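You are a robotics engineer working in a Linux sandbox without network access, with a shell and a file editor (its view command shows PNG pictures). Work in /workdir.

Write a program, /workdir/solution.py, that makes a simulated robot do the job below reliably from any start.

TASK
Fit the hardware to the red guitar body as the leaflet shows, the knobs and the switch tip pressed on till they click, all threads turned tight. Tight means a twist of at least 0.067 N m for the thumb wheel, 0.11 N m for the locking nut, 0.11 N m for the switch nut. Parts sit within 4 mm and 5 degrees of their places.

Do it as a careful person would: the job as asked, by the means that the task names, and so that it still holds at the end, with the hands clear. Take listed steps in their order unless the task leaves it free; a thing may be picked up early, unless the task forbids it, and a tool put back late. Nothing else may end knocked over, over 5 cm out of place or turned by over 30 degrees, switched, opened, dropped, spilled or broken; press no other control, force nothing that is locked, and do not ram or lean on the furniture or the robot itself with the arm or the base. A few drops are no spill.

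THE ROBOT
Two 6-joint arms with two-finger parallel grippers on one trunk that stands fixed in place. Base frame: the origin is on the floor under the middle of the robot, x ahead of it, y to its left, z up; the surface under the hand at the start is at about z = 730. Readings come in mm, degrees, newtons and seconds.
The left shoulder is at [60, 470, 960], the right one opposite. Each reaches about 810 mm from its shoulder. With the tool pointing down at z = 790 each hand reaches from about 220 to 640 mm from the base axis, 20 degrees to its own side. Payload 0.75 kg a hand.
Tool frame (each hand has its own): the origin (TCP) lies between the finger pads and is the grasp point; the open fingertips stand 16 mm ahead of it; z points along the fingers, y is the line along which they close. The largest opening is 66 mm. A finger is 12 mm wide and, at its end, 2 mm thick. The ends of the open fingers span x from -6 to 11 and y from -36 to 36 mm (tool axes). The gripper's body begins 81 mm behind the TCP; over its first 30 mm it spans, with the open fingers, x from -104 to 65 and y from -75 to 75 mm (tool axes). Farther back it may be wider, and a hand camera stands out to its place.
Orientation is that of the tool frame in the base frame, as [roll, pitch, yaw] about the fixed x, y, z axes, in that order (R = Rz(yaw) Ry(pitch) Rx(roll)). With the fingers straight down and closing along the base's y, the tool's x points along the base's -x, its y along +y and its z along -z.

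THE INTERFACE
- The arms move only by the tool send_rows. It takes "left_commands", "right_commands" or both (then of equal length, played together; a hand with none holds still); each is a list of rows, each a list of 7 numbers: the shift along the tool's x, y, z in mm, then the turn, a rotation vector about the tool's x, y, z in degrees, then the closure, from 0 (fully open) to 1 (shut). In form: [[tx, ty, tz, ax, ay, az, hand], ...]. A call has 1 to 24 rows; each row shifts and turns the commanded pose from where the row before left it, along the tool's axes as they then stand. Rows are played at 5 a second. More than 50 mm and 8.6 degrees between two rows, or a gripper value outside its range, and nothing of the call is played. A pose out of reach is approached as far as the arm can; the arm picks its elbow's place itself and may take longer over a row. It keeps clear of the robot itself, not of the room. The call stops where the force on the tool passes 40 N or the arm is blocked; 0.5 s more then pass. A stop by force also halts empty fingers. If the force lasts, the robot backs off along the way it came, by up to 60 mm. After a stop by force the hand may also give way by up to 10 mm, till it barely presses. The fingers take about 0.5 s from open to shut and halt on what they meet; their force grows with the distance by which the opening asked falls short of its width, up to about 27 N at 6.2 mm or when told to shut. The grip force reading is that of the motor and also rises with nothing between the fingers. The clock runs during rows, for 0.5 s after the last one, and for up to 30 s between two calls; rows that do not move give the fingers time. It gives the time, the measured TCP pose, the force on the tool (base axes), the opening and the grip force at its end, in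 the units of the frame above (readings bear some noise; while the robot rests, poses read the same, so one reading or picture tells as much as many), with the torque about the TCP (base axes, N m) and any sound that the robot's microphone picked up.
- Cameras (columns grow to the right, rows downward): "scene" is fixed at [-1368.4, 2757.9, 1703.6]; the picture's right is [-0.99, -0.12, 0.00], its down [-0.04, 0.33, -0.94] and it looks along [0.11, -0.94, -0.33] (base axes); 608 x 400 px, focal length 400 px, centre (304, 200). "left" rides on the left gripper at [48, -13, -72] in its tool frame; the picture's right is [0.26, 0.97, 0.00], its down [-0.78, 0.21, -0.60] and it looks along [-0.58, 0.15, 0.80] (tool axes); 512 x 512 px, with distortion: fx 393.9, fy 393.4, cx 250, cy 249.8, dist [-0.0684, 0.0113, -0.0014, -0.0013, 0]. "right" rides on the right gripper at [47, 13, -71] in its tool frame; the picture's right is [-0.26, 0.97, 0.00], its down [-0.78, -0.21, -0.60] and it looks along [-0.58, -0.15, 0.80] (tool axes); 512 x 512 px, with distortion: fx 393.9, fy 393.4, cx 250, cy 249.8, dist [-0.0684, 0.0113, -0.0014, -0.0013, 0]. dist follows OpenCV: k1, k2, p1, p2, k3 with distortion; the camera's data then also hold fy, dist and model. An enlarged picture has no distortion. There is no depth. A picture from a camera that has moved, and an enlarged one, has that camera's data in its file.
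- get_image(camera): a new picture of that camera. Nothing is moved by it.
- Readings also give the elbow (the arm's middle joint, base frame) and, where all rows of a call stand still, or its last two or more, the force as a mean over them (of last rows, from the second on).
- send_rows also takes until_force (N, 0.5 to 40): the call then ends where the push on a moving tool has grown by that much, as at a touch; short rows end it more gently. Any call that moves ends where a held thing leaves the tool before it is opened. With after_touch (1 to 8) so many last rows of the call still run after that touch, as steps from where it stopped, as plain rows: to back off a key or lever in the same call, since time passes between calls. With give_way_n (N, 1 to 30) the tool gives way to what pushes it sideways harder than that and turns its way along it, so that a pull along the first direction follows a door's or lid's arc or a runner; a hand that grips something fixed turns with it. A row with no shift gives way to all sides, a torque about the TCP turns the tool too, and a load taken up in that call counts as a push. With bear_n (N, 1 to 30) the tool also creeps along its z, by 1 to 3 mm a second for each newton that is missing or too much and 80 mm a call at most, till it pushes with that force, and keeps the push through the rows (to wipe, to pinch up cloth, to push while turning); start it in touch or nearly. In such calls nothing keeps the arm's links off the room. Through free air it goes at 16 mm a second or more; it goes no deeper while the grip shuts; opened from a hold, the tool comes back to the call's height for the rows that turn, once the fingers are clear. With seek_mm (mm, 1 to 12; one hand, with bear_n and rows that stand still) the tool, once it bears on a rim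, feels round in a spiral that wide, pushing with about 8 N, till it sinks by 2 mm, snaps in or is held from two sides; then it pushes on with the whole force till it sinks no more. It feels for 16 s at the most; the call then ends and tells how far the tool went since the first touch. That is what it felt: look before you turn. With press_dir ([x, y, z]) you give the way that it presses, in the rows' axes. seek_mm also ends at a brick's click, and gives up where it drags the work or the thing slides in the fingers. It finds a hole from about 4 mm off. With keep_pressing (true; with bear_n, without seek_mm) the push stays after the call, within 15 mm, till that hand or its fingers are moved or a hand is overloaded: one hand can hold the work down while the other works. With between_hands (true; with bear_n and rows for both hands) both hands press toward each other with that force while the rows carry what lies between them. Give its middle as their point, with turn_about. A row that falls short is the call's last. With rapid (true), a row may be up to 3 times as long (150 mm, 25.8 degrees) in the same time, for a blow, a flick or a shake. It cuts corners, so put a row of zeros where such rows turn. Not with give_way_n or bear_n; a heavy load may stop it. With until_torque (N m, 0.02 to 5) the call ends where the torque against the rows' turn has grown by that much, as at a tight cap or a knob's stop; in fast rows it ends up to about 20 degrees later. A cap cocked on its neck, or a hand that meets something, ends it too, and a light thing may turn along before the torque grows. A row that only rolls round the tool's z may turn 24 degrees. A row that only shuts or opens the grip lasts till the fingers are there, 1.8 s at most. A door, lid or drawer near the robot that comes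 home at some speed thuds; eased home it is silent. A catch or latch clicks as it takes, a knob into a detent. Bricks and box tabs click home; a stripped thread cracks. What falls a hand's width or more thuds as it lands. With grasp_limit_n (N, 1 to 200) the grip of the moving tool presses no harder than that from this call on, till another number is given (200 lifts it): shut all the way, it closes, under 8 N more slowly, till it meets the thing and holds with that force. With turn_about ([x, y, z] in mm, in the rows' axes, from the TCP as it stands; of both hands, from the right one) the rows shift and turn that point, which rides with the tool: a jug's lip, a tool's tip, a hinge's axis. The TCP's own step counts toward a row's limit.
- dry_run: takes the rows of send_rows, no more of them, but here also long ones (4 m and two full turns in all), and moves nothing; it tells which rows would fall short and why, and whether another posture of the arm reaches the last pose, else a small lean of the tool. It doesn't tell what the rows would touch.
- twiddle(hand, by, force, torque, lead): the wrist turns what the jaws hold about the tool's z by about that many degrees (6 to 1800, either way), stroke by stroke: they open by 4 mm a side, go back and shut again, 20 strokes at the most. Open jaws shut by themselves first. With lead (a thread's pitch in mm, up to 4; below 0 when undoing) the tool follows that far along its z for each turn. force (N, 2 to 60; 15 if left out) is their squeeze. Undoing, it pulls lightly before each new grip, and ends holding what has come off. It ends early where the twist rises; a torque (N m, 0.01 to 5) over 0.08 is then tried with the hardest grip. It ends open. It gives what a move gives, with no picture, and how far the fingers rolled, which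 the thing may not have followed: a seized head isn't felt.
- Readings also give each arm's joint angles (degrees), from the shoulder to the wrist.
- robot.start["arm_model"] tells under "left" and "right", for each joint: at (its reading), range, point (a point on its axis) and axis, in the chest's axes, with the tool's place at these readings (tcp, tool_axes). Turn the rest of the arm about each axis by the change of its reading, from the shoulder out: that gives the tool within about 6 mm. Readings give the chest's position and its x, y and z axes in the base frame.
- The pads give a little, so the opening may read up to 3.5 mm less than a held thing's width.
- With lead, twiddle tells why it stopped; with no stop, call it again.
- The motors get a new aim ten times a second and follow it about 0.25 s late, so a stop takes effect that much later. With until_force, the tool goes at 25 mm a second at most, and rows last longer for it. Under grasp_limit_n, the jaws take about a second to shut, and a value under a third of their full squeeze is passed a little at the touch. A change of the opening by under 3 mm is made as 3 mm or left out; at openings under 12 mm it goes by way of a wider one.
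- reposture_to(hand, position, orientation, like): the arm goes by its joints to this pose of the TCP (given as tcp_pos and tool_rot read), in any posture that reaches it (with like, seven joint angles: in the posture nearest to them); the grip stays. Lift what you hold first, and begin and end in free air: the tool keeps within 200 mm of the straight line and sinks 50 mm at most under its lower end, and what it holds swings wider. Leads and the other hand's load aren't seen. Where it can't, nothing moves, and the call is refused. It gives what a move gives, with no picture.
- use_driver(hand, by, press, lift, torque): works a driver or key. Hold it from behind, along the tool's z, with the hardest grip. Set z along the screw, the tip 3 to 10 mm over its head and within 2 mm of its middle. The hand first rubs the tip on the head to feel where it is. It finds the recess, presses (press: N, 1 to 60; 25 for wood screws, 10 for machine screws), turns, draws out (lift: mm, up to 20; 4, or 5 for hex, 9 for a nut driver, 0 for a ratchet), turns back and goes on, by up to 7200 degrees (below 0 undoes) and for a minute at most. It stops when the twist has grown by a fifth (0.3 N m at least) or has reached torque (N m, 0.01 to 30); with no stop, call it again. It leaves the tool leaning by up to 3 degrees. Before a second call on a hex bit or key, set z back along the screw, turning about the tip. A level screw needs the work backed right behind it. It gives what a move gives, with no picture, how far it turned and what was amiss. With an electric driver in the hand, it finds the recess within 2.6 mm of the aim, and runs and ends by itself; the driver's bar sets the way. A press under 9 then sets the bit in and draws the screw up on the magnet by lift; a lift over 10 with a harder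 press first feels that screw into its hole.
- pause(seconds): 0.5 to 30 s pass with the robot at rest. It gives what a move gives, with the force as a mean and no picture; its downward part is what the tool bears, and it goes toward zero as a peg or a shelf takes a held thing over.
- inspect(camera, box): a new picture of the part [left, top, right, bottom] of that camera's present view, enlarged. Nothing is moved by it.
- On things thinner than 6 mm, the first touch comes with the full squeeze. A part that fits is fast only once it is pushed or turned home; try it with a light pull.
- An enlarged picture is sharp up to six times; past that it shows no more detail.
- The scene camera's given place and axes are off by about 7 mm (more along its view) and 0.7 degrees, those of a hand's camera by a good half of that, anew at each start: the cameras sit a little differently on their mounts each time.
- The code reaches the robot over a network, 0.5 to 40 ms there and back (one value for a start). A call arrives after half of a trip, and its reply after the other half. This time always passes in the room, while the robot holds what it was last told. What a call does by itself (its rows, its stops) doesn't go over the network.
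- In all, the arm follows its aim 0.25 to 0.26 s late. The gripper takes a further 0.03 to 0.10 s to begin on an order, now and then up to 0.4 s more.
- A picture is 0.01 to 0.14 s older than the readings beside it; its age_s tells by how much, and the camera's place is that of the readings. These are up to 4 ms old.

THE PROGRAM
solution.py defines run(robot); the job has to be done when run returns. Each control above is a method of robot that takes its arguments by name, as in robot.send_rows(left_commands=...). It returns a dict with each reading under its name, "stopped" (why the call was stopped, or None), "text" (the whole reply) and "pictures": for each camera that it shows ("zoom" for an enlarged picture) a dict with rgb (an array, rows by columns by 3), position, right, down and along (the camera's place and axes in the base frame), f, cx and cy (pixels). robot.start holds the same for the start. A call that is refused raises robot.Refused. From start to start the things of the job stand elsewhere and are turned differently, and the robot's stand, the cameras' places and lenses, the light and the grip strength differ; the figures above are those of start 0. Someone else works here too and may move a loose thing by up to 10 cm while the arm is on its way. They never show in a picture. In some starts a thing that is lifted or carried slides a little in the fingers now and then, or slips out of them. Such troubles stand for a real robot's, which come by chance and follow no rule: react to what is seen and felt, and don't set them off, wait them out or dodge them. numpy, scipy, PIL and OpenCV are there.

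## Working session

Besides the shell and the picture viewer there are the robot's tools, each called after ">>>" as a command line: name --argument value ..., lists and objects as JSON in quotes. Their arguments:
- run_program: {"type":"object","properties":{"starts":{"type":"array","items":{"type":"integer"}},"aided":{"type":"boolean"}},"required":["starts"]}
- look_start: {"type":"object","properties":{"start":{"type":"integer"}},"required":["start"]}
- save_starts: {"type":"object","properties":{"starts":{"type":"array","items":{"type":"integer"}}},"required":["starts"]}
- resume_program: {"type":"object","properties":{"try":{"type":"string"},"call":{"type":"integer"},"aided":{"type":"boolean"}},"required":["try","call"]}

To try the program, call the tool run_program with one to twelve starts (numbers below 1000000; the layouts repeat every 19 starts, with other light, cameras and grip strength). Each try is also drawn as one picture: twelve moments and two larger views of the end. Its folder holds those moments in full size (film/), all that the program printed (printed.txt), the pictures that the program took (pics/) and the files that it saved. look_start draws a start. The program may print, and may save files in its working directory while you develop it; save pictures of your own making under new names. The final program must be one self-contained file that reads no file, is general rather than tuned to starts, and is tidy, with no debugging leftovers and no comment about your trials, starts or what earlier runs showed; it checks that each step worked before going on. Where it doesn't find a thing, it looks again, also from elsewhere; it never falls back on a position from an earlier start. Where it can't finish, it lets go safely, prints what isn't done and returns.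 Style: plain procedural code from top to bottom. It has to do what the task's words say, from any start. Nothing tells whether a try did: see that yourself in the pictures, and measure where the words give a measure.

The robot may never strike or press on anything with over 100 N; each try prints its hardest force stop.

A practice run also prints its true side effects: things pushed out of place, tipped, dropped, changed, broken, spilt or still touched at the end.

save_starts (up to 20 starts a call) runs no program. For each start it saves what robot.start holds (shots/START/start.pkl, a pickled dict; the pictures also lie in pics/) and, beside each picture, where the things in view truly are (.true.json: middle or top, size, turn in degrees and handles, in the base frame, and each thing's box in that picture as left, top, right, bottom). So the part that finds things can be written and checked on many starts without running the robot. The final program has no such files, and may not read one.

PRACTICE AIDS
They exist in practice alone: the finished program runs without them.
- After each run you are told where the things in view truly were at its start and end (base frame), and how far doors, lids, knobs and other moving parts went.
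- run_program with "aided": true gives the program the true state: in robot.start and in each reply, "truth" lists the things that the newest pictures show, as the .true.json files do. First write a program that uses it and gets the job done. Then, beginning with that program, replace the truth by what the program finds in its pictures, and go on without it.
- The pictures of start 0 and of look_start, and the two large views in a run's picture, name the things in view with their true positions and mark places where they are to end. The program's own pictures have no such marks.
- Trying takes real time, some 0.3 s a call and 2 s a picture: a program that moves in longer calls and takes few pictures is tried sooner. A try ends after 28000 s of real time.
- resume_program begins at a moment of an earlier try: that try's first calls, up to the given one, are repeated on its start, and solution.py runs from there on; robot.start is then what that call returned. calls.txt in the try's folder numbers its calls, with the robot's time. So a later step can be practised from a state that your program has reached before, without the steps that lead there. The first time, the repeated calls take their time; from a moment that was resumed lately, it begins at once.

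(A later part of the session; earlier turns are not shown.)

```bash
cd /workdir/dev; cat t25.py | head -30; for r in 050 053 054; do python3 t25.py $r | cut -c1-200 | head -14; done
```

```text
import sys,glob,re,numpy as np
# slips and slides
for d in sorted(sum([glob.glob('../runs/%s*'%a) for a in sys.argv[1:]],[])):
    try: L=open(d+'/dev.txt').read().split('\n')
    except: continue
    idx=None; hist=[]; n=0; out=[]
    for k,l in enumerate(L):
        if l.startswith('== checkpoint i'): idx=int(l.split()[2][1:]); hist=[]
        m=re.match(r'[#!](\d+) ',l)
        if m: n=int(m.group(1))
        m=re.match(r'  T(\d+)',l)
        if m: n=int(m.group(1))
        if l.startswith('= pick') or l.startswith('= put_down'): 
            if l.startswith('= put_down'): hist=[]
        m=re.match(r'\s+in tool \[(.*?)\] \[(.*?)\]',l)
        if m:
            p=np.array(m.group(1).split(),float); a=np.array(m.group(2).split(),float)
            if hist and (np.abs(p-hist[-1][0]).max()>2 or np.abs(a-hist[-1][1]).max()>5): out.append('i%s@%d slide %s %s'%(idx,n,(p-hist[-1][0]).round(1),(a-hist[-1][1])[:2].round()))
            hist.append((p,a))
        if l.startswith('!') and 'left the tool' in l:
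            nxt=[x for x in L[k:k+30] if x.startswith('  T') and '[' in x]
            out.append('i%s@%d SLIP %s last %s -> %s'%(idx,n,re.search(r'row \d+',l).group(0),hist[-1][0] if hist else None,nxt[0].strip()[:70] if nxt else ''))
            hist=[]
    if out: print(d[8:]); [print('    ',o) for o in out[:4]]
050_start11
     i7@865 slide [-3.7 -0.   0.5] [10. -0.]
050_start12
     i16@1202 slide [ 2.5 -0.2 -1.2] [-7. -0.]
050_start14
     i16@1243 slide [-5.  -0.8  1. ] [3. 0.]
     i16@1334 slide [ 1.4  1.1 -3.6] [-1. -0.]
050_start15
     i16@1139 slide [ 2.8  0.1 -0.9] [-9. -0.]
     i16@1149 slide [ 2.6  0.1 -1.8] [-8.  0.]
     i16@1171 slide [ 4.4 -0.3 -2.7] [-22.   0.]
050_start17
     i3@401 slide [-2.3  0.   3.9] [ 1. -0.]
050_start18
053_start12
     i4@542 SLIP row 1 last [ 1.3  -0.11 21.01] -> 
     i4@658 slide [-2.8  0.1 -2. ] [9. 0.]
     i4@660 slide [ 2.7  0.4 -1.4] [1. 0.]
053_start14
     i2@291 SLIP row 8 last None -> T292 [640.0, 263.0, 736.0] y93.0 t90 |
053_start18
     i6@691 slide [ 3.4 -0.1 -1. ] [-10.   0.]
053_start19
     i4@508 SLIP row 8 last [ 1.25 -0.16 22.17] -> T509 [375.0, -7.0, 802.0] y-63.0 t1 |
     i4@521 slide [2.2 0.1 1.1] [-10.  -0.]
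     i4@522 SLIP row 2 last [ 6.85  0.08 22.06] -> T524 [375.0, -15.0, 802.0] y-62.0 t1 |
     i4@536 SLIP row 4 last [ 1.19  0.34 18.87] -> T538 [376.0, -22.0, 802.0] y-55.0 t1 |
053_start20
054_start41
     i4@406 SLIP row 4 last [ 1.92  0.28 18.69] -> T408 [394.0, 4.0, 807.0] y-53.0 t1 |
     i6@686 slide [ 1.5 -0.   4.7] [-2. -0.]
     i16@1126 slide [ 1.8 -0.1 -0.4] [-8. -0.]
054_start43
     i6@700 slide [0.6 0.  2.8] [ 0. -0.]
     i7@720 slide [-0.1  0.   3. ] [-0.  0.]
     i7@758 slide [1.5 0.1 3.2] [-0.  0.]
```

```bash
cd /workdir/dev; ls; wc -l src/*; cat build.sh
```

```text
ba.py
base0.py
build.sh
dist.npy
e1.py
e2.py
e3.py
e4.py
e5.py
e6.py
e7.py
ed.py
fba.py
gba.pkl
gba.py
gba2.pkl
gtop.png
hold.pkl
kin.py
layouts.pkl
mkck.py
mont.py
nba.py
o1.py
o10.py
o11.py
o12.py
o13.py
o14.py
o15.py
o16.py
o17.py
o18.py
o19.py
o2.py
o20.py
o21.py
o3.py
o4.py
o5.py
o6.py
o7.py
o8.py
o9.py
off.py
outline0.npy
outline1.npy
refit.pkl
seg.sh
sg.sh
src
src_0
src_1
src_2
src_3
summ.py
t1.py
t10.py
t11.py
t12.py
t13.py
t14.py
t15.py
t16.py
t17.py
t18.py
t19.py
t2.py
t20.py
t21.py
t22.py
t23.py
t24.py
t25.py
t26.py
t27.py
t28.py
t29.py
t3.py
t30.py
t4.py
t5.py
t6.py
t7.py
t8.py
t9.py
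vis0.py
x0.py
x1.py
x10.py
x11.py
x12.py
x13.py
x13b.py
x14.py
x15.py
x16.py
x16b.py
x17.py
x17b.py
x2.py
x20.py
x21.py
x22.py
x23.py
x24.py
x25.py
x3.py
x30.py
x4.py
x5.py
x6.py
x7.py
x8.py
x9.py
xc.py
  307 src/a_core.py
  221 src/b_models.py
  359 src/c_arm.py
   70 src/d_find.py
  103 src/e_body.py
  235 src/f_pick.py
  339 src/g_fit.py
   83 src/h_job.py
   81 src/z_dev.py
 1798 total
#!/bin/bash
# build.sh [experiment.py [checkpoint.pkl]] ; with "final" the plain program
cd /workdir/dev
if [ "$1" = final ]; then cat src/[a-y]_*.py > ../solution.py; exit; fi
cat src/[a-z]_*.py > ../solution.py
if [ -n "$2" ]; then python3 -c "
import base64,sys,pickle,zlib;b=open('$2','rb').read();print('BLOB=__import__(\"zlib\").decompress(__import__(\"base64\").b64decode(\"'+base64.b64encode(zlib.compress(b)).decode()+'\"))');print('call',pickle.loads(b)[3],file=sys.stderr)" >> ../solution.py; fi
cat $1 >> ../solution.py
python3 -m pyflakes ../solution.py 2>/dev/null | grep -v "redefin\|imported but"; python3 -m py_compile ../solution.py
```

```bash
cd /workdir/dev; cat src/h_job.py; cat src/g_fit.py
```

```text
# ------------------------------------------------------------------ the job

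def begin(robot):
    """Sets up what is known at the start; the poses only tell where to look first."""
    start = robot.start
    WORLD.clear()
    WORLD.update(robot=robot, reply=start, chest=np.array(start["chest position"], float),
                 sightings=[], stands=[], clicks=0)
    for name, edges, pose in (("body", body_edges, level(550, 0, BODY_Z)), ("board", board_edges, level(520, -425, BOARD_Z))):
        WORLD[name] = {"edges": edges, "pose": pose, "z": pose[2, 3], "tilt": 0.15, "stand": None}
    PARTS[:] = [{"kind": kind, "spot": spot, "place": level(*spot, 0), "holder": slot, "slot": slot,
                 "pose": level(440 if "pickup" in kind else 640, 300, BENCH_Z),
                 "seen": slot is not None, "fitted": False, "felt": [], "turned": 0.0}
                for kind, spot, slot in STEPS]
    for hand in HANDS:
        picture = start["pictures"][hand]
        axes = Rotation.from_matrix(np.array([picture["right"], picture["down"], picture["along"]]).T).as_matrix()
        ARMS[hand] = {"model": start["arm_model"][hand], "errors": np.zeros(len(ERROR_SPREAD)),
                      "mount": inv(read_pose(hand)) @ frame(axes, picture["position"]),
                      "aim": read_pose(hand), "lag": np.zeros(6), "opening": FULL_OPENING, "holds": None}


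def prepare():
    """Calibrates the cameras and the arms, and draws the body within reach; tells whether all that worked."""
    if not (all(calibrate_camera(hand) for hand in HANDS)
            and all(survey(name, name) or survey(name, name) for name in ("board", "body")) and draw_body_near()):
        return False
    survey("body", "body near")
    return True


def install(part):
    """Fetches, seats and fastens one part; tells whether it is fast in its place.

    After any mishap it looks where the part is and goes on from there.
    """
    kind, tried = KINDS[part["kind"]], False
    for _ in range(14):
        if not (part["seen"] or find_part(part) or set_upright(part)):
            return False
        part["pose"], part["seen"] = whereabouts(part), False
        if on_thread(part):
            seated = resume_turning("right", part)
        else:
            seated, tried = fetch(part) and seat("right", part), False
        if seated:
            if fasten("right", part) and ("clicks" in kind or in_place("right", part) or tried):
                return True
            part["pose"], part["seen"], tried = seated_pose(part), "clicks" in kind, True
        elif ARMS["right"]["holds"]:
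            part["seen"] = put_down("right", part, 45)
    return False


def finish():
    for hand in HANDS:
        if ARMS[hand]["holds"]:
            put_down(hand, ARMS[hand]["holds"], 45)
        ARMS[hand]["opening"] = FULL_OPENING
        park(hand)


def run(robot):
    begin(robot)
    try:
        if prepare():
            for part in PARTS:
                part["fitted"] = install(part)
                if not part["fitted"]:
                    break
                if part["spot"] == STUDS[0]:
                    keep_body_clear()
        else:
            print("The body and the parts board could not be found and brought within reach.")
    except robot.Refused as refusal:
        print("A move was refused:", refusal)
        for hand in HANDS:
            forget_aim(hand)
    finish()
    missing = [part["kind"] for part in PARTS if not part["fitted"]]
    print("Not done: " + ", ".join(missing) if missing else "All parts are fitted.")


# ------------------------------------------------------------------ setting parts down

def place_of(part, height):
    return WORLD["body"]["pose"] @ raised(part["place"], height)


def seated_pose(part):
    """Where the part sits once it has been set on its place and turned as far as it has."""
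    kind = KINDS[part["kind"]]
    return place_of(part, np.interp(part["turned"], [0, kind.get("run", 1)], [kind["rest"], kind["home"]]))


def carrying(hand, part, pose):
    """The tool pose that has the held part at the pose; a round part may face any way."""
    if is_round(part):
        pose = pose @ level(0, 0, 0, facing(hand, pose[:3, 3]) - heading(pose))
    return pose @ inv(part["in_tool"])


def held_height(hand, part):
    return (inv(WORLD["body"]["pose"]) @ tool_pose(hand) @ part["in_tool"])[2, 3]


def push_down(hand, depth, force=6.0):
    """Goes down in short steps until the tool is held up or has come that far."""
    arm, start = ARMS[hand], tool_pose(hand)[2, 3]
    free, sent = WORLD["reply"][hand + "_wrist_force"][2], 0.0
    while True:
        step = min(2.5, max(depth - (start - tool_pose(hand)[2, 3]), 1.0))
        sent += step
        done = play({hand: line(arm["aim"], raised(arm["aim"], -step), 1.3)})
        gone, push = start - tool_pose(hand)[2, 3], WORLD["reply"][hand + "_wrist_force"][2] - free
        if not done or gone > depth - 0.5 or push > force or sent - gone > 9:
            return gone


def let_go(hand, part):
    kind = KINDS[part["kind"]]
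    ease(hand)
    ARMS[hand]["holds"] = None
    set_opening(hand, kind["size"][1] + kind.get("room", 12), grasp_limit_n=200)
    rise(hand, 45)


def sees_body(hand):
    """Takes a close look past the held part; if that doesn't show the body, the other hand seeks it."""
    view = look(hand)
    check_hold(view, ARMS[hand]["holds"])
    if refit(view, "body"):
        return True
    find_again(OTHER[hand], "body")
    park(OTHER[hand])
    return False


def lower_on_tail(hand, part, attitude):
    """Brings the held part down on the body's tail in that attitude; tells whether the hand still has it."""
    def over(height):
        return carrying(hand, part, WORLD["body"]["pose"] @ level(*TAIL, height) @ attitude)

    for _ in range(2):
        travel(hand, within_reach(hand, over(35)))
        if not ARMS[hand]["holds"] or sees_body(hand):
            break
    if ARMS[hand]["holds"]:
        travel(hand, over(6))
        push_down(hand, held_height(hand, part) - attitude[2, 3] + 0.5, 4)
    if not ARMS[hand]["holds"]:
        return False
    pose = tool_pose(hand) @ part["in_tool"]
    part["pose"] = levelled(pose, support(pose[:3, 3]))
    return True


def put_down(hand, part, turn):
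    """Lays the held part on the body's tail, turned so far from the body's x; tells whether it lies there."""
    if not lower_on_tail(hand, part, level(0, 0, 0, turn)):
        return False
    let_go(hand, part)
    return True


def top_side(hand, tipped):
    """To which side (1: left, -1: right) the top of a tipped part faces: there metal stands out beyond its side face."""
    _, width, height = KINDS[tipped["kind"]]["size"]
    travel(hand, viewpoint(hand, tipped["pose"][:3, 3], 170, heading(tipped["pose"])))
    view = look(hand)
    spot_lying(view, tipped, 14)
    strips = [[(x, y, 0.75 * height) for x in range(-28, 29, 2)] for y in (width / 2, 0, -width / 2)]
    left, face, right = sample(view["image"], project(view, view["camera"], apply(tipped["pose"], strips))).mean(1)
    return 1 if norm(left - face) < norm(right - face) else -1


def roll_over(hand, tipped, side):
    """Stands the held part on an edge, tilted past its balance, and draws the fingers away so that it falls upright."""
    width, body = KINDS[tipped["kind"]]["size"][1], WORLD["body"]["pose"]
    yaw = outward(hand, apply(body, [*TAIL, 0]))
    tilt = frame(spin([45 * side, 0, 0]), np.zeros(3)) @ level(0, side * width / 2, 0)
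    if lower_on_tail(hand, tipped, level(0, 0, 0, yaw - heading(body) - 90 * side) @ tilt):
        ease(hand)
        ARMS[hand]["holds"] = None
        set_opening(hand, width + 6)
        glide(hand, [shifted(tool_pose(hand), [0, 0, 3] - 28 * unit(yaw))], 7, free=False)
        rise(hand, 45)


def set_upright(part):
    """Looks for a long part on its side and rolls it back; tells whether it was then found upright.

    One that lies far out is first brought to the body's tail as it is.
    """
    tipped = {**part, "kind": "tipped " + part["kind"]}
    for _ in range(6):
        if tipped["kind"] not in KINDS or not find_part(tipped):
            break
        hand = "left" if tipped["pose"][1, 3] > -100 else "right"
        park(OTHER[hand])
        if plan_grasp(hand, tipped)[1] > 15:
            if pick(hand, tipped):
                put_down(hand, tipped, -60 if hand == "left" else 45)
            continue
        side = top_side(hand, tipped)
        if pick(hand, tipped):
            roll_over(hand, tipped, side)
        part["pose"] = tipped["pose"]
        if find_part(part):
            return True
    return False


def fetch(part):
    """Tells whether the right hand has got the part.  What lies beyond its reach, the left hand lays on the body's tail."""
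    hand = "right" if part["pose"][1, 3] < -100 or plan_grasp("right", part)[1] < 25 else "left"
    slanting = plan_grasp(hand, part)[1] > 15
    park(OTHER[hand])
    if pick(hand, part):
        if hand == "right":
            return True
        part["seen"] = put_down(hand, part, -60 if slanting else 45)
    elif part["slot"]:
        find_again("right", "board")
    return False


def on_seat(hand, part):
    """Tells whether the held part is on its seat; it may have slid off beside it, or caught at one end and tipped."""
    kind, pose = KINDS[part["kind"]], tool_pose(hand) @ part["in_tool"]
    x, y, z = (inv(seated_pose(part)) @ pose)[:3, 3]
    if is_round(part):
        return z < (kind["entry"] - kind["rest"]) / 2 and np.hypot(x, y) < 3.5
    return z < 3 and abs(difference(seated_pose(part), pose)[1]) < 3.5


def seat(hand, part):
    """Sets the held part on its place; tells whether it has gone down as far as it should."""
    kind, arm, WORLD["clicks"], part["turned"] = KINDS[part["kind"]], ARMS[hand], 0, 0.0
    travel(hand, within_reach(hand, carrying(hand, part, place_of(part, kind["entry"] + 60))))
    if arm["holds"]:
        sees_body(hand)
    for attempt, (along, across) in enumerate(((0, 0), (0, 0), (1, 0), (-1, 0), (0, 1), (0, -1), (2, 0), (-2, 0))):
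        if not arm["holds"]:
            return False
        travel(hand, within_reach(hand, carrying(hand, part, place_of(part, kind["entry"] + 28))))
        view = look(hand)
        if not check_hold(view, part):
            return False
        refit(view, "body")
        offset = spin([0, 0, outward(hand, view["tool"][:3, 3])]) @ [0.9 * along, 0.9 * across, 0]
        lower(hand, shifted(carrying(hand, part, place_of(part, kind["entry"] + 8)), offset))
        settle(hand, shifted(carrying(hand, part, place_of(part, kind["entry"] + 3)), offset), 0.6)
        if not arm["holds"]:
            return False
        push_down(hand, held_height(hand, part) - kind["rest"] + kind.get("beyond", 3))
        down = on_seat(hand, part) and check_hold(look(hand), part) and on_seat(hand, part)
        if "clicks" in kind:
            if down:
                bear_down(hand, 24, held_height(hand, part) - kind["home"] + 2.5)
            down = WORLD["clicks"] > 0 or (down and attempt > 1)
        if down:
            return True
        rise(hand, 25)
    return False


# ------------------------------------------------------------------ making parts fast

SPARE_TURN = 900  # a part that turns this much farther than its thread is long has not caught it


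def follow_thread(hand, part):
    """Moves the body to where a picture shows the part on its thread: the body creeps while threads are turned."""
    expected = seated_pose(part)
    guesses = [expected @ level(x, y, 0) for x, y in ((0, 0), (3, 0), (-3, 0), (0, 3), (0, -3))]
    pose, share = fit_part(look(hand), part, guesses, [0.1, 0.1, 0.1, 3, 3, 0.7])
    if share > 0.6:
        WORLD["body"]["pose"] = shifted(WORLD["body"]["pose"], (pose - expected)[:3, 3] * [1, 1, 0])


def regrip(hand, part, angle, pad):
    """Lets go of a part on its thread, turns the wrist to the angle and takes hold again; tells whether it has it."""
    kind = KINDS[part["kind"]]
    for _ in range(3):
        if gripping(hand, part):
            ease(hand)
        else:
            rise(hand, 20)
        set_opening(hand, kind["size"][1] + 11)
        roll(hand, angle - read_joints(hand)[5])
        follow_thread(hand, part)
        goal = raised(seated_pose(part), kind.get("turning", kind["grip"]))
        goal = goal @ level(0, 0, 0, heading(inv(goal) @ tool_pose(hand))) @ frame(np.diag([1, -1, -1]), [-pad, 0, FINGER_END])
        if (np.abs(difference(goal, tool_pose(hand))) > [3, 3, 3, 1.5, 2.5, 1.8]).any():
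            settle(hand, goal, 1.1)
            ease(hand, 0.4)
        set_opening(hand, 0, grasp_limit_n=kind["squeeze"])
        if gripping(hand, part):
            return True
    return False


def run_down(hand, part):
    """Turns the part down its thread; tells whether it has come to the stop."""
    kind, stalls = KINDS[part["kind"]], 0
    has_it = (gripping(hand, part) and tool_pose(hand)[2, 2] < -0.995) or regrip(hand, part, read_joints(hand)[5], 0.5)
    while has_it and part["turned"] < kind["run"] + SPARE_TURN:
        start = read_joints(hand)[5]
        fast = np.clip(kind["run"] - 100 - part["turned"], 0, 150 - start)
        free = (fast < 1 or roll(hand, fast, until_torque=0.1)) and roll(hand, 150 - start - fast, 9, until_torque=0.04)
        part["turned"] += max(read_joints(hand)[5] - start, 30)
        stalls = 0 if free or read_joints(hand)[5] - start > 90 else stalls + 1
        if gripping(hand, part) and not free and (part["turned"] > kind["run"] - 100 or stalls > 3):
            part["turned"] = kind["run"]
            return True
        has_it = regrip(hand, part, -150, 0.5)
    return False


def pull_tight(hand, part):
    """Turns on until the twist asked for is felt, then some strokes more, so that it stays; tells whether it did."""
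    kind, felt, strokes = KINDS[part["kind"]], False, 0
    for _ in range(10 + kind["strokes"]):
        if not regrip(hand, part, -25, 2.5):
            break
        if felt:
            roll(hand, 40, 5)
            strokes += gripping(hand, part)
        else:
            felt = not roll(hand, 50, 3, until_torque=kind["twist"]) and gripping(hand, part)
        if strokes == kind["strokes"]:
            return True
    return False


def on_thread(part):
    """Tells whether the part lies on its thread, where it must not be lifted."""
    kind = KINDS[part["kind"]]
    return ("twist" in kind and part["turned"] < kind["run"] + SPARE_TURN
            and norm((part["pose"] - seated_pose(part))[:2, 3]) < 6)


def resume_turning(hand, part):
    """Takes hold of a part that lies on its thread; tells whether the fingers have it."""
    point = part["pose"][:3, 3]
    park(OTHER[hand])
    ARMS[hand]["opening"] = FULL_OPENING
    travel(hand, raised(pointing(point, facing(hand, point), 0, FINGER_END), 20))
    if not regrip(hand, part, read_joints(hand)[5], 0.5):
        let_go(hand, part)
        return False
    push_down(hand, 2)
    return True


def bear_down(hand, force, depth):
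    """Pushes harder and harder, until a click, that force or that depth.

    Each joint is given just its share of a push straight down: a push from the side would jam the part.
    """
    start = tool_pose(hand)[2, 3]
    for push in np.minimum(np.arange(11, force + 10, 3), force):
        if WORLD["clicks"] or start - tool_pose(hand)[2, 3] > depth:
            return
        reply, aim = WORLD["reply"], ARMS[hand]["aim"]
        excess = np.r_[reply[hand + "_moment"], np.degrees(np.subtract(reply[hand + "_wrist_force"], [0, 0, push])) / 1000]
        turn = chain(hand, read_joints(hand))[1].T @ excess / STIFFNESS
        if not play({hand: [chain(hand, joints_for(hand, aim) + np.clip(turn, -0.5, 0.5))[0]]}):
            return


def press_from_above(hand, part):
    kind = KINDS[part["kind"]]
    top = place_of(part, kind["rest"] + kind["size"][2] + 4)[:3, 3]
    pose = pointing(top, facing(hand, top), 0, FINGER_END) @ level(-3.3, 0, 0)
    ARMS[hand]["opening"] = 0
    travel(hand, raised(pose, 10))
    settle(hand, pose, 0.8)
    push_down(hand, 7)
    bear_down(hand, 33, kind["rest"] - kind["home"] + 3)
    ease(hand)
    rise(hand, 40)


def fasten(hand, part):
    """Screws or presses the seated part home and lets go; tells whether that was felt or heard."""
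    kind, fast = KINDS[part["kind"]], True
    ARMS[hand]["holds"] = None
    if "twist" in kind:
        fast = run_down(hand, part) and pull_tight(hand, part)
    let_go(hand, part)
    if "clicks" in kind:
        for _ in range(2):
            if not WORLD["clicks"]:
                press_from_above(hand, part)
        fast = WORLD["clicks"] > 0
    return fast


def in_place(hand, part):
    """Tells whether a picture shows the part at home, and notes where a part with play has come to lie."""
    kind = KINDS[part["kind"]]
    ARMS[hand]["opening"] = FULL_OPENING
    for swing, distance in ((0, 170), (45, 190), (-45, 190), (0, 230)):
        point = place_of(part, kind["home"] + kind["size"][2] / 2)[:3, 3]
        travel(hand, viewpoint(hand, point, distance, outward(hand, point) + swing - 10))
        view = look(hand)
        refit(view, "body")
        home = place_of(part, kind["home"])
        pose, share = fit_part(view, part, [home], [1.5, 1.5, 2, 2, 2, 3])
        if share > 0.55 and (np.abs(difference(home, pose)) < [4, 4, 4, 2.5, 2.5, 3.2]).all():
            pose, share = fit_part(view, part, [home], [0.1, 0.1, 2, 2, 2, 0.1])
            if share > 0.55 and "play" in kind:
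                step = np.clip(difference(home, pose), -kind["play"], kind["play"]) * [0, 0, 1, 1, 1, 0]
                for other in PARTS:
                    if other["spot"] == part["spot"]:
                        other["place"] = nudge(other["place"], step)
            return True
    return False
```

```bash
cd /workdir/dev; cat src/b_models.py; cat src/e_body.py
```

```text
# ------------------------------------------------------------------ the things of the job

POSTS = [(-37, 0), (37, 0)]
STUDS = [(-41, 46), (41, 46)]
POTS = [(-92, 12), (-128, 52), (-84, 88), (-116, 126)]
CAVITIES = [(0, -44), (0, -136)]
SWITCH = (-82, -111)
TAIL = (5, 118)
BOARD_HALF = (150, 110)
BODY_OUTLINE = np.array([
    (0, 176.7), (-24.9, 174.9), (-54.8, 171.6), (-79.6, 166.7), (-102, 159), (-124.8, 144.7),
    (-142.4, 124.6), (-153.6, 99.9), (-157.8, 75), (-156.6, 49.9), (-150.3, 24.5), (-137.6, -0.9),
    (-124.3, -25.9), (-114.2, -47.8), (-110.3, -67.5), (-114, -89.8), (-121.4, -114.6),
    (-127.5, -139.9), (-130.1, -165), (-126.7, -190.2), (-118.4, -208.8), (-106.1, -217.8),
    (-95.8, -212.7), (-87.6, -195.2), (-76.3, -178.2), (-60, -166.9), (-45.5, -172.5),
    (-36.5, -189.8), (-35, -212), (-35, -232), (35, -232), (35, -218), (40.7, -201.7), (55, -192.2), (69.4, -196.8),
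    (83.4, -218.2), (95.3, -240.7), (108.5, -248.4), (120.3, -240.5), (128.9, -219.9),
    (132.7, -190), (129.8, -160), (122.6, -130.1), (113.2, -100.1), (108.9, -75), (113, -50.3),
    (123.4, -25.2), (136, 0.5), (147.6, 25.5), (154, 50.1), (155.9, 75), (150.7, 99.6),
    (138.8, 123.3), (121.1, 141.6), (98.7, 157.4), (76.9, 166.2), (52.4, 172.8), (25, 175.9)])


def finger_edges(eye, opening):
    rows = []
    for side in (-1, 1):
        y = side * opening / 2
        if side * (y - eye[1]) > 3:
            front, back = np.array([8.3, y, 15.5]), np.array([-1.6, y, 15.6])
            inner = np.array([-19.6, y + side * 4.96, -34.4])
            corner, outer = front + [0, side * 1.6, 0], np.array([18.4, y + side * 23.5, -34.5])
            rows += [segment(back + 0.08 * (inner - back), inner, [-1, -side, 0], -BRIGHT, 20),
                     segment(0.9 * front + 0.1 * back, 0.1 * front + 0.9 * back, [0, -side, 1], -BRIGHT, 12),
                     segment(corner + 0.05 * (outer - corner), corner + 0.7 * (outer - corner),
                             [1, 0, 1], -BRIGHT, 20)]
    return np.vstack(rows)


def finger_corners(opening, side):
    y = opening / 2
    corners = [(x, y + dy, z) for xs, dys, z in (((-1.6, 8.3), (0, 2), 15.6), ((-19.6, 18.4), (4.8, 24), -34),
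                                                 ((-26, 27), (6.5, 45), -52)) for x in xs for dy in dys]
    return np.array(corners) * [1, side, 1]


def screw_edges(eye, x, y, flange, flange_z, radius, top):
    shank = np.vstack([flanks(eye, x, y, radius, flange_z, top, PALE, 10),
                       far_side(circle(x, y, top, radius, PALE, 16), eye, 0.2)])
    return np.vstack([clear_of(circle(x, y, flange_z, flange, PALE), eye, x, y, radius + 0.6, flange_z, top + 1),
                      clear_of(shank, eye, x, y, flange + 0.8, flange_z, flange_z)])


def pot_edges(eye, x, y):
    a = np.radians(60 * np.arange(6))
    nut = polygon(np.c_[x + 6.6 * np.cos(a), y + 6.6 * np.sin(a)], 2, PALE, 1.6)
    return np.vstack([clear_of(nut, eye, x, y, 3.6, 2, 16),
                      clear_of(circle(x, y, 14.9, 2.95, PALE, 16), eye, x, y, 6.9, 2, 2)])


def switch_edges(eye, parts):
    """The switch with so many of its parts on."""
    x, y = SWITCH
    lever = circle(x, y, 26.1, 1.7, PALE, 12)
    if parts:
        washer = clear_of(circle(x, y, 2.3, 17.5, BLUE, 24), eye, x, y, 5.5, 10, 36)
        return np.vstack([washer, clear_of(lever, eye, x, y, 10.5, 0, 10)]) if parts < 3 else washer
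    return np.vstack([clear_of(lever, eye, x, y, 6.3, 0, 10), flanks(eye, x, y, 6, 1, 7, PALE, 5),
                      clear_of(far_side(circle(x, y, 10.7, 5.15, PALE), eye), eye, x, y, 2.6, 10, 28)])


def body_outline():
    before, after, beyond = (np.roll(BODY_OUTLINE, by, 0) for by in (1, -1, -2))
    points = np.hstack([BODY_OUTLINE, (9 * (BODY_OUTLINE + after) - before - beyond) / 16]).reshape(-1, 2)
    points = np.c_[points, np.zeros(len(points))]
    along = np.roll(points, -1, 0) - np.roll(points, 1, 0)
    along /= norm(along, axis=1)[:, None]
    rows = edge_rows(points, along, np.cross(along, [0, 0, 1]), ANY)
    return rows[(np.abs(rows[:, 0]) > 40) | (rows[:, 1] > 0)]


def part_edges(part, pose, eye):
    return moved(KINDS[part["kind"]]["edges"](apply(inv(pose), eye)), pose)


def body_edges(eye):
    """The edges of the body as it now is, with the parts that have been fitted."""
    fitted = [part for part in PARTS if part["fitted"]]
    taken = [part["spot"] for part in fitted]
    rows = [body_outline(), switch_edges(eye, taken.count(SWITCH))]
    rows += [rectangle(43, 20, 0, -RED, 4, y) for x, y in CAVITIES if (x, y) not in taken]
    rows += [screw_edges(eye, x, y, 5, 4.4, 2.5, 20) for x, y in POSTS if (x, y) not in taken]
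    rows += [screw_edges(eye, x, y, 6.5, 3.4, 3, 23) for x, y in STUDS if (0, 46) not in taken]
    rows += [pot_edges(eye, x, y) for x, y in POTS if (x, y) not in taken]
    rows += [part_edges(part, raised(part["place"], KINDS[part["kind"]]["home"]), eye)
             for part in fitted if KINDS[part["kind"]].get("landmark")]
    return np.vstack(rows)


def wheel_edges(eye):
    rim = circle(0, 0, 5, 9.3, ANY, 36)
    return np.vstack([skyline(rim, eye, 0), far_side(hollow(rim), eye, 0.3), circle(0, 0, 5, 2.75, ANY, 12)])


def locking_nut_edges(eye):
    return circle(0, 0, 12, 8.55, ANY, 36)


def washer_edges(eye):
    return np.vstack([skyline(circle(0, 0, 2.3, 17.5, BLUE, 40), eye, 0.4), circle(0, 0, 2.3, 6.4, -BLUE, 16)])


def switch_nut_edges(eye):
    return np.vstack([circle(0, 0, 8.1, 9.65, ANY, 30), circle(0, 0, 8.1, 6.1, -BLUE, 20)])


def knob_edges(eye):
    return np.vstack([turned_outline(eye, [(12.8, 0), (12.9, 12.5), (12, 15.6)], ANY),
                      circle(0, 0, 15.6, 12, ANY, 30)])


def tip_edges(eye):
    middle = np.array([0, 0, 14.7])
    facing = Rotation.align_vectors([middle - eye], [[0, 0, 1]])[0].as_matrix()
    ball = moved(circle(0, 0, 0, 5.5, ANY, 32), frame(facing, middle))
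    foot = hollow(far_side(hollow(circle(0, 0, 0, 4.8, ANY, 36)), eye, 0.2))
    rows = np.vstack([ball[ball[:, 2] > 13.6], foot, flanks(eye, 0, 0, 4.8, 0, 7, ANY, 5)])
    rows[::2, 9:] = BLUE - RED
    return rows


def ring_edges(eye):
    return np.vstack([skyline(rectangle(47, 23.4, 7.2, BLUE, 3, corner=3), eye, 0.2),
                      skyline(hollow(rectangle(35.5, 19.6, 7.2, BLUE, 3, corner=2)), eye, 0.2)])


def pole_edges(colour):
    return np.vstack([circle(10.2 * (i - 2.5), y, 25, 2.45, colour, 8) for i in range(6) for y in (-9.6, 9.6)])


def open_pickup_edges(eye):
    return np.vstack([pole_edges(BRIGHT), far_side(rectangle(34.6, 19, 24.6, ANY, 3, corner=7), eye, -0.1)])


def covered_pickup_edges(eye):
    return np.vstack([pole_edges(-BRIGHT), rectangle(34.4, 18.7, 24.4, ANY, 3, corner=3)])


def bridge_edges(eye):
    return np.vstack([circle(x, 0, 9, 3.1, ANY, 18) for x in (-37, 37)] + [rectangle(43.3, 6.5, 9, ANY)])


def tailpiece_edges(eye):
    return np.vstack([circle(x, 0, 11, 3.6, ANY, 18) for x in (-41, 41)] + [rectangle(51, 9.5, 11, ANY)])


def side_face_edges(half_length, half_width, height):
    """The model of a long part that lies on its side; its ends count most."""
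    rows = rectangle(half_length, half_width, height, ANY, 1.5)
    rows = rows[(np.abs(rows[:, 0]) > 31) | (np.arange(len(rows)) % 5 == 0)]
    return lambda eye: rows


def board_edges(eye):
    return np.vstack([rectangle(*BOARD_HALF, 0, ANY, 6)] + [part_edges(part, level(*part["slot"]), eye)
                                                           for part in PARTS if part["slot"]])


# size: length, width and height.  grip: how far the fingertips stay over the part's underside.
# Heights of the underside over the body: entry, where it may first touch; rest, where a light push
# takes it; home, where it ends.  beyond: how far past its rest it is pushed.  room: how far the
# fingers may open round it.  landmark: once fitted it helps to find the body.  play: how far off
# the middle of its place it may come to lie.
# Threads: twist, what makes it tight; run, its degrees from rest to home; squeeze, the grip to turn it;
# turning, the fingertips' height where they have to clear a neighbour.
WHEEL = {"edges": wheel_edges, "size": (19, 19, 5), "grip": -2.0, "entry": 21, "rest": 8, "home": 5.4,
         "twist": 0.067, "run": 1080, "squeeze": 22, "strokes": 1}
PICKUP = {"size": (84, 38, 25), "grip": 16.5, "entry": 0, "rest": -14, "home": -14, "landmark": True, "play": 2}
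KNOB = {"edges": knob_edges, "size": (26, 26, 16), "grip": 4.0, "entry": 16, "rest": 4.3, "home": 3,
        "clicks": True, "landmark": True}
KINDS = {
    "thumb wheel": WHEEL,
    "bridge": {"edges": bridge_edges, "size": (87, 13, 12), "grip": 2.5, "landmark": True, "play": 0.4,
               "entry": 21, "rest": 10, "home": 10},
    "tailpiece": {"edges": tailpiece_edges, "size": (102, 19, 15), "grip": 3.0, "landmark": True, "play": 0.4,
                  "entry": 24, "rest": 3.5, "home": 3.5},
    "tipped bridge": {"edges": side_face_edges(43.3, 4.5, 13), "size": (87, 12, 13), "grip": 5.5, "rest": 0, "home": 0},
    "tipped tailpiece": {"edges": side_face_edges(51, 5.5, 19), "size": (102, 15, 19), "grip": 8.5, "rest": 0, "home": 0},
    "locking nut": {"edges": locking_nut_edges, "size": (17, 17, 13.5), "grip": 2.5, "turning": 6, "landmark": True,
                    "entry": 24, "rest": 20.3, "home": 15, "twist": 0.11, "run": 2160, "squeeze": 200, "strokes": 4},
    "open-coil pickup": {**PICKUP, "edges": open_pickup_edges},
    "covered pickup": {**PICKUP, "edges": covered_pickup_edges},
    "switch washer": {"edges": washer_edges, "size": (35, 35, 2.3), "grip": -2.0,
                      "entry": 11, "rest": 3, "home": 0, "beyond": 0},
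    "pickup ring": {"edges": ring_edges, "size": (94, 47, 7), "window": (71, 39), "grip": 1.5,
                    "entry": 11, "rest": 0, "home": 0, "room": 4, "beyond": 0.5},
    "switch nut": {"edges": switch_nut_edges, "size": (20, 20, 8), "grip": 1.5, "landmark": True,
                   "entry": 11.5, "rest": 8.5, "home": 2, "twist": 0.11, "run": 2160, "squeeze": 26, "strokes": 3},
    "volume knob": {**KNOB, "gold": True},
    "tone knob": {**KNOB, "gold": False},
    "switch tip": {"edges": tip_edges, "size": (11, 11, 20), "grip": 7.0, "swivel": 8,
                   "entry": 29, "rest": 21.5, "home": 15.5, "clicks": True},
}

# In the leaflet's order: kind, its spot on the body, its slot on the parts board (None: on the bench).
STEPS = [
    ("thumb wheel", POSTS[1], (-60, 84, 8)), ("thumb wheel", POSTS[0], (-60, 28, 8)),
    ("bridge", (0, 0), None), ("tailpiece", (0, 46), None),
    ("locking nut", STUDS[1], (-60, -28, 0)), ("locking nut", STUDS[0], (-60, -84, 0)),
    ("open-coil pickup", CAVITIES[0], None), ("covered pickup", CAVITIES[1], None),
    ("switch washer", SWITCH, (0, 70, 8)),
    ("pickup ring", CAVITIES[0], (90, 50, 7)), ("pickup ring", CAVITIES[1], (90, -50, 7)),
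    ("switch nut", SWITCH, (0, 0, 8)),
    ("volume knob", POTS[0], (-120, 84, 0)), ("volume knob", POTS[1], (-120, -28, 0)),
    ("tone knob", POTS[2], (-120, 28, 0)), ("tone knob", POTS[3], (-120, -84, 0)),
    ("switch tip", SWITCH, (0, -65, 0)),
]

PARTS = []
ARMS = {}
WORLD = {}


# ------------------------------------------------------------------ drawing the body within reach

STATION, STATION_HEADING = np.array([360.0, -52.0, BODY_Z]), 10.0
NEAREST_X = 195.0  # the robot's front beam ends at 175
FRICTION_CENTRE, FRICTION_RADIUS = np.array([0, -20, 0]), 110.0

# Where the shut fingers can catch the body, how far they dip under that edge, and its radius:
# the bridge cavity's wall and its corner, a post and a stud.
CATCHES = [((-43, -35, 0), 9.5, 0), ((-39, -60, 0), 9.5, 0), ((-37, 0, 20), 13, 2.5), ((-41, 46, 23), 16, 3)]


def hook(hand, edge, dip, yaw):
    """The pose and lean with which the shut fingers pull at an edge, leaning no more than the reach asks."""
    for lean in range(-8, 46):
        tip = edge + dip * (np.tan(np.radians(lean + 11)) * unit(yaw) - [0, 0, 1])
        pose = pointing(tip, yaw, lean, FINGER_END) @ level(-8.3, 0, 0)
        if stretch(hand, pose) < 585:
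            break
    return pose, lean


def pull_body(hand, catch, goal):
    """Hooks the fingers behind an edge of the body and slides it toward the goal.

    The arm gives way under the body's friction, sideways most of all, so the aim leads the tool.
    Its sag is not made up for: it keeps the fingertips down behind the edge.
    """
    body, arm, (edge, dip, radius) = WORLD["body"], ARMS[hand], catch
    start, end = (apply(levelled(pose, body["pose"][2, 3]), edge) for pose in (body["pose"], goal))
    way = (end - start) / norm(end - start)
    yaw = np.clip(np.degrees(np.arctan2(-way[1], -way[0])), 8, 80) if way[0] < 0.7 else 180
    start, end = start + radius * unit(yaw), end + radius * unit(yaw)
    entry, last = hook(hand, start + 8 * unit(yaw), dip, yaw)[0], hook(hand, end, dip, yaw)[0]
    park(OTHER[hand])
    arm["opening"] = 0
    travel(hand, raised(entry, 45))
    settle(hand, raised(entry, dip + 6), 1.5)
    lower(hand, entry, rise=dip + 6)
    count, lead = max(int(norm(end - start) / 20) + 1, 3), np.zeros(3)
    for i in range(count + 6):
        pose, lean = hook(hand, start + (end - start) * min(i / count, 1), dip, yaw)
        side = unit(outward(hand, pose[:3, 3]) + 90)
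        give = 2e-4 * norm(pose[:2, 3] - SHOULDER[hand]) ** 2 * (way @ side) * side
        give[2] = -0.45 * (lean + 8)
        ahead = (lead + give) * min(1, 62 / norm(lead + give)) * (i > 0)
        done = play({hand: line(arm["aim"], as_read(hand, shifted(pose, ahead)), 7)})
        if not done or (last - tool_pose(hand))[:3, 3] @ way < 4:
            break
        lead += 0.5 * (pose - tool_pose(hand))[:3, 3] * (i > 0)
    body["pose"], body["stand"] = shifted(goal, (tool_pose(hand) - last)[:3, 3]), None
    clear = shifted(read_pose(hand), 8 * unit(yaw) + [0, 0, 4])
    play({hand: line(arm["aim"], clear, 20) + line(clear, within_reach(hand, raised(clear, 80), 600), 20)})


def room_left(pose):
    """How much nearer to the robot the body may come from this pose."""
    return apply(pose, body_outline()[:, :3])[:, 0].min() - NEAREST_X


def after_pull(catch, way):
    """Where a pull at the catch is likely to leave the body, held clear of the robot."""
    pose = levelled(WORLD["body"]["pose"], BODY_Z)
    lever = pose[:3, :3] @ (catch[0] - FRICTION_CENTRE)
    pose = shifted(pose, way) @ level(0, 0, 0, np.degrees(np.cross(lever, way)[2] / FRICTION_RADIUS ** 2))
    return shifted(pose, [max(0, -room_left(pose)), 0, 0])


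def draw_body_near():
    """Slides the body to where the right hand stands upright over every thread; tells whether it is there.

    The first pull keeps to the middle, so that the long horn stays clear of the parts board.
    The later ones are short, each at the catch that best steers the body.
    """
    body = WORLD["body"]
    body["tilt"] = 1.5
    for attempt in range(12):
        farthest = max(stretch("right", pointing(apply(body["pose"], [*spot, 30]), 0)) for spot in STUDS + POTS)
        if farthest < min(582 + 2 * attempt, 594):
            return True
        way = (STATION - body["pose"][:3, 3]) * [1, 1, 0]
        if way[0] < -150:
            catch, goal = CATCHES[0], level(455, 0, BODY_Z)
        else:
            way = np.minimum(way, [0, -8, 0]) / np.ceil(norm(way) / 55)
            square_on = -way @ unit(heading(body["pose"])) > 0.93 * norm(way)
            catch, goal = min(((catch, after_pull(catch, way)) for catch in CATCHES[not square_on:]),
                              key=lambda plan: abs(heading(plan[1]) - STATION_HEADING))
        pull_body("right", catch, goal)
        if not find_again("right", "body"):
            break
    return False


def keep_body_clear():
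    """Pushes the body back by the bridge cavity's far wall if it has crept up to the robot."""
    for _ in range(3):
        pose = WORLD["body"]["pose"]
        if room_left(pose) > -12:
            return
        pull_body("right", ((43, -35, 0), 9.5, 0), shifted(pose, [4 - room_left(pose), 0, 0]))
        find_again("right", "body")
```

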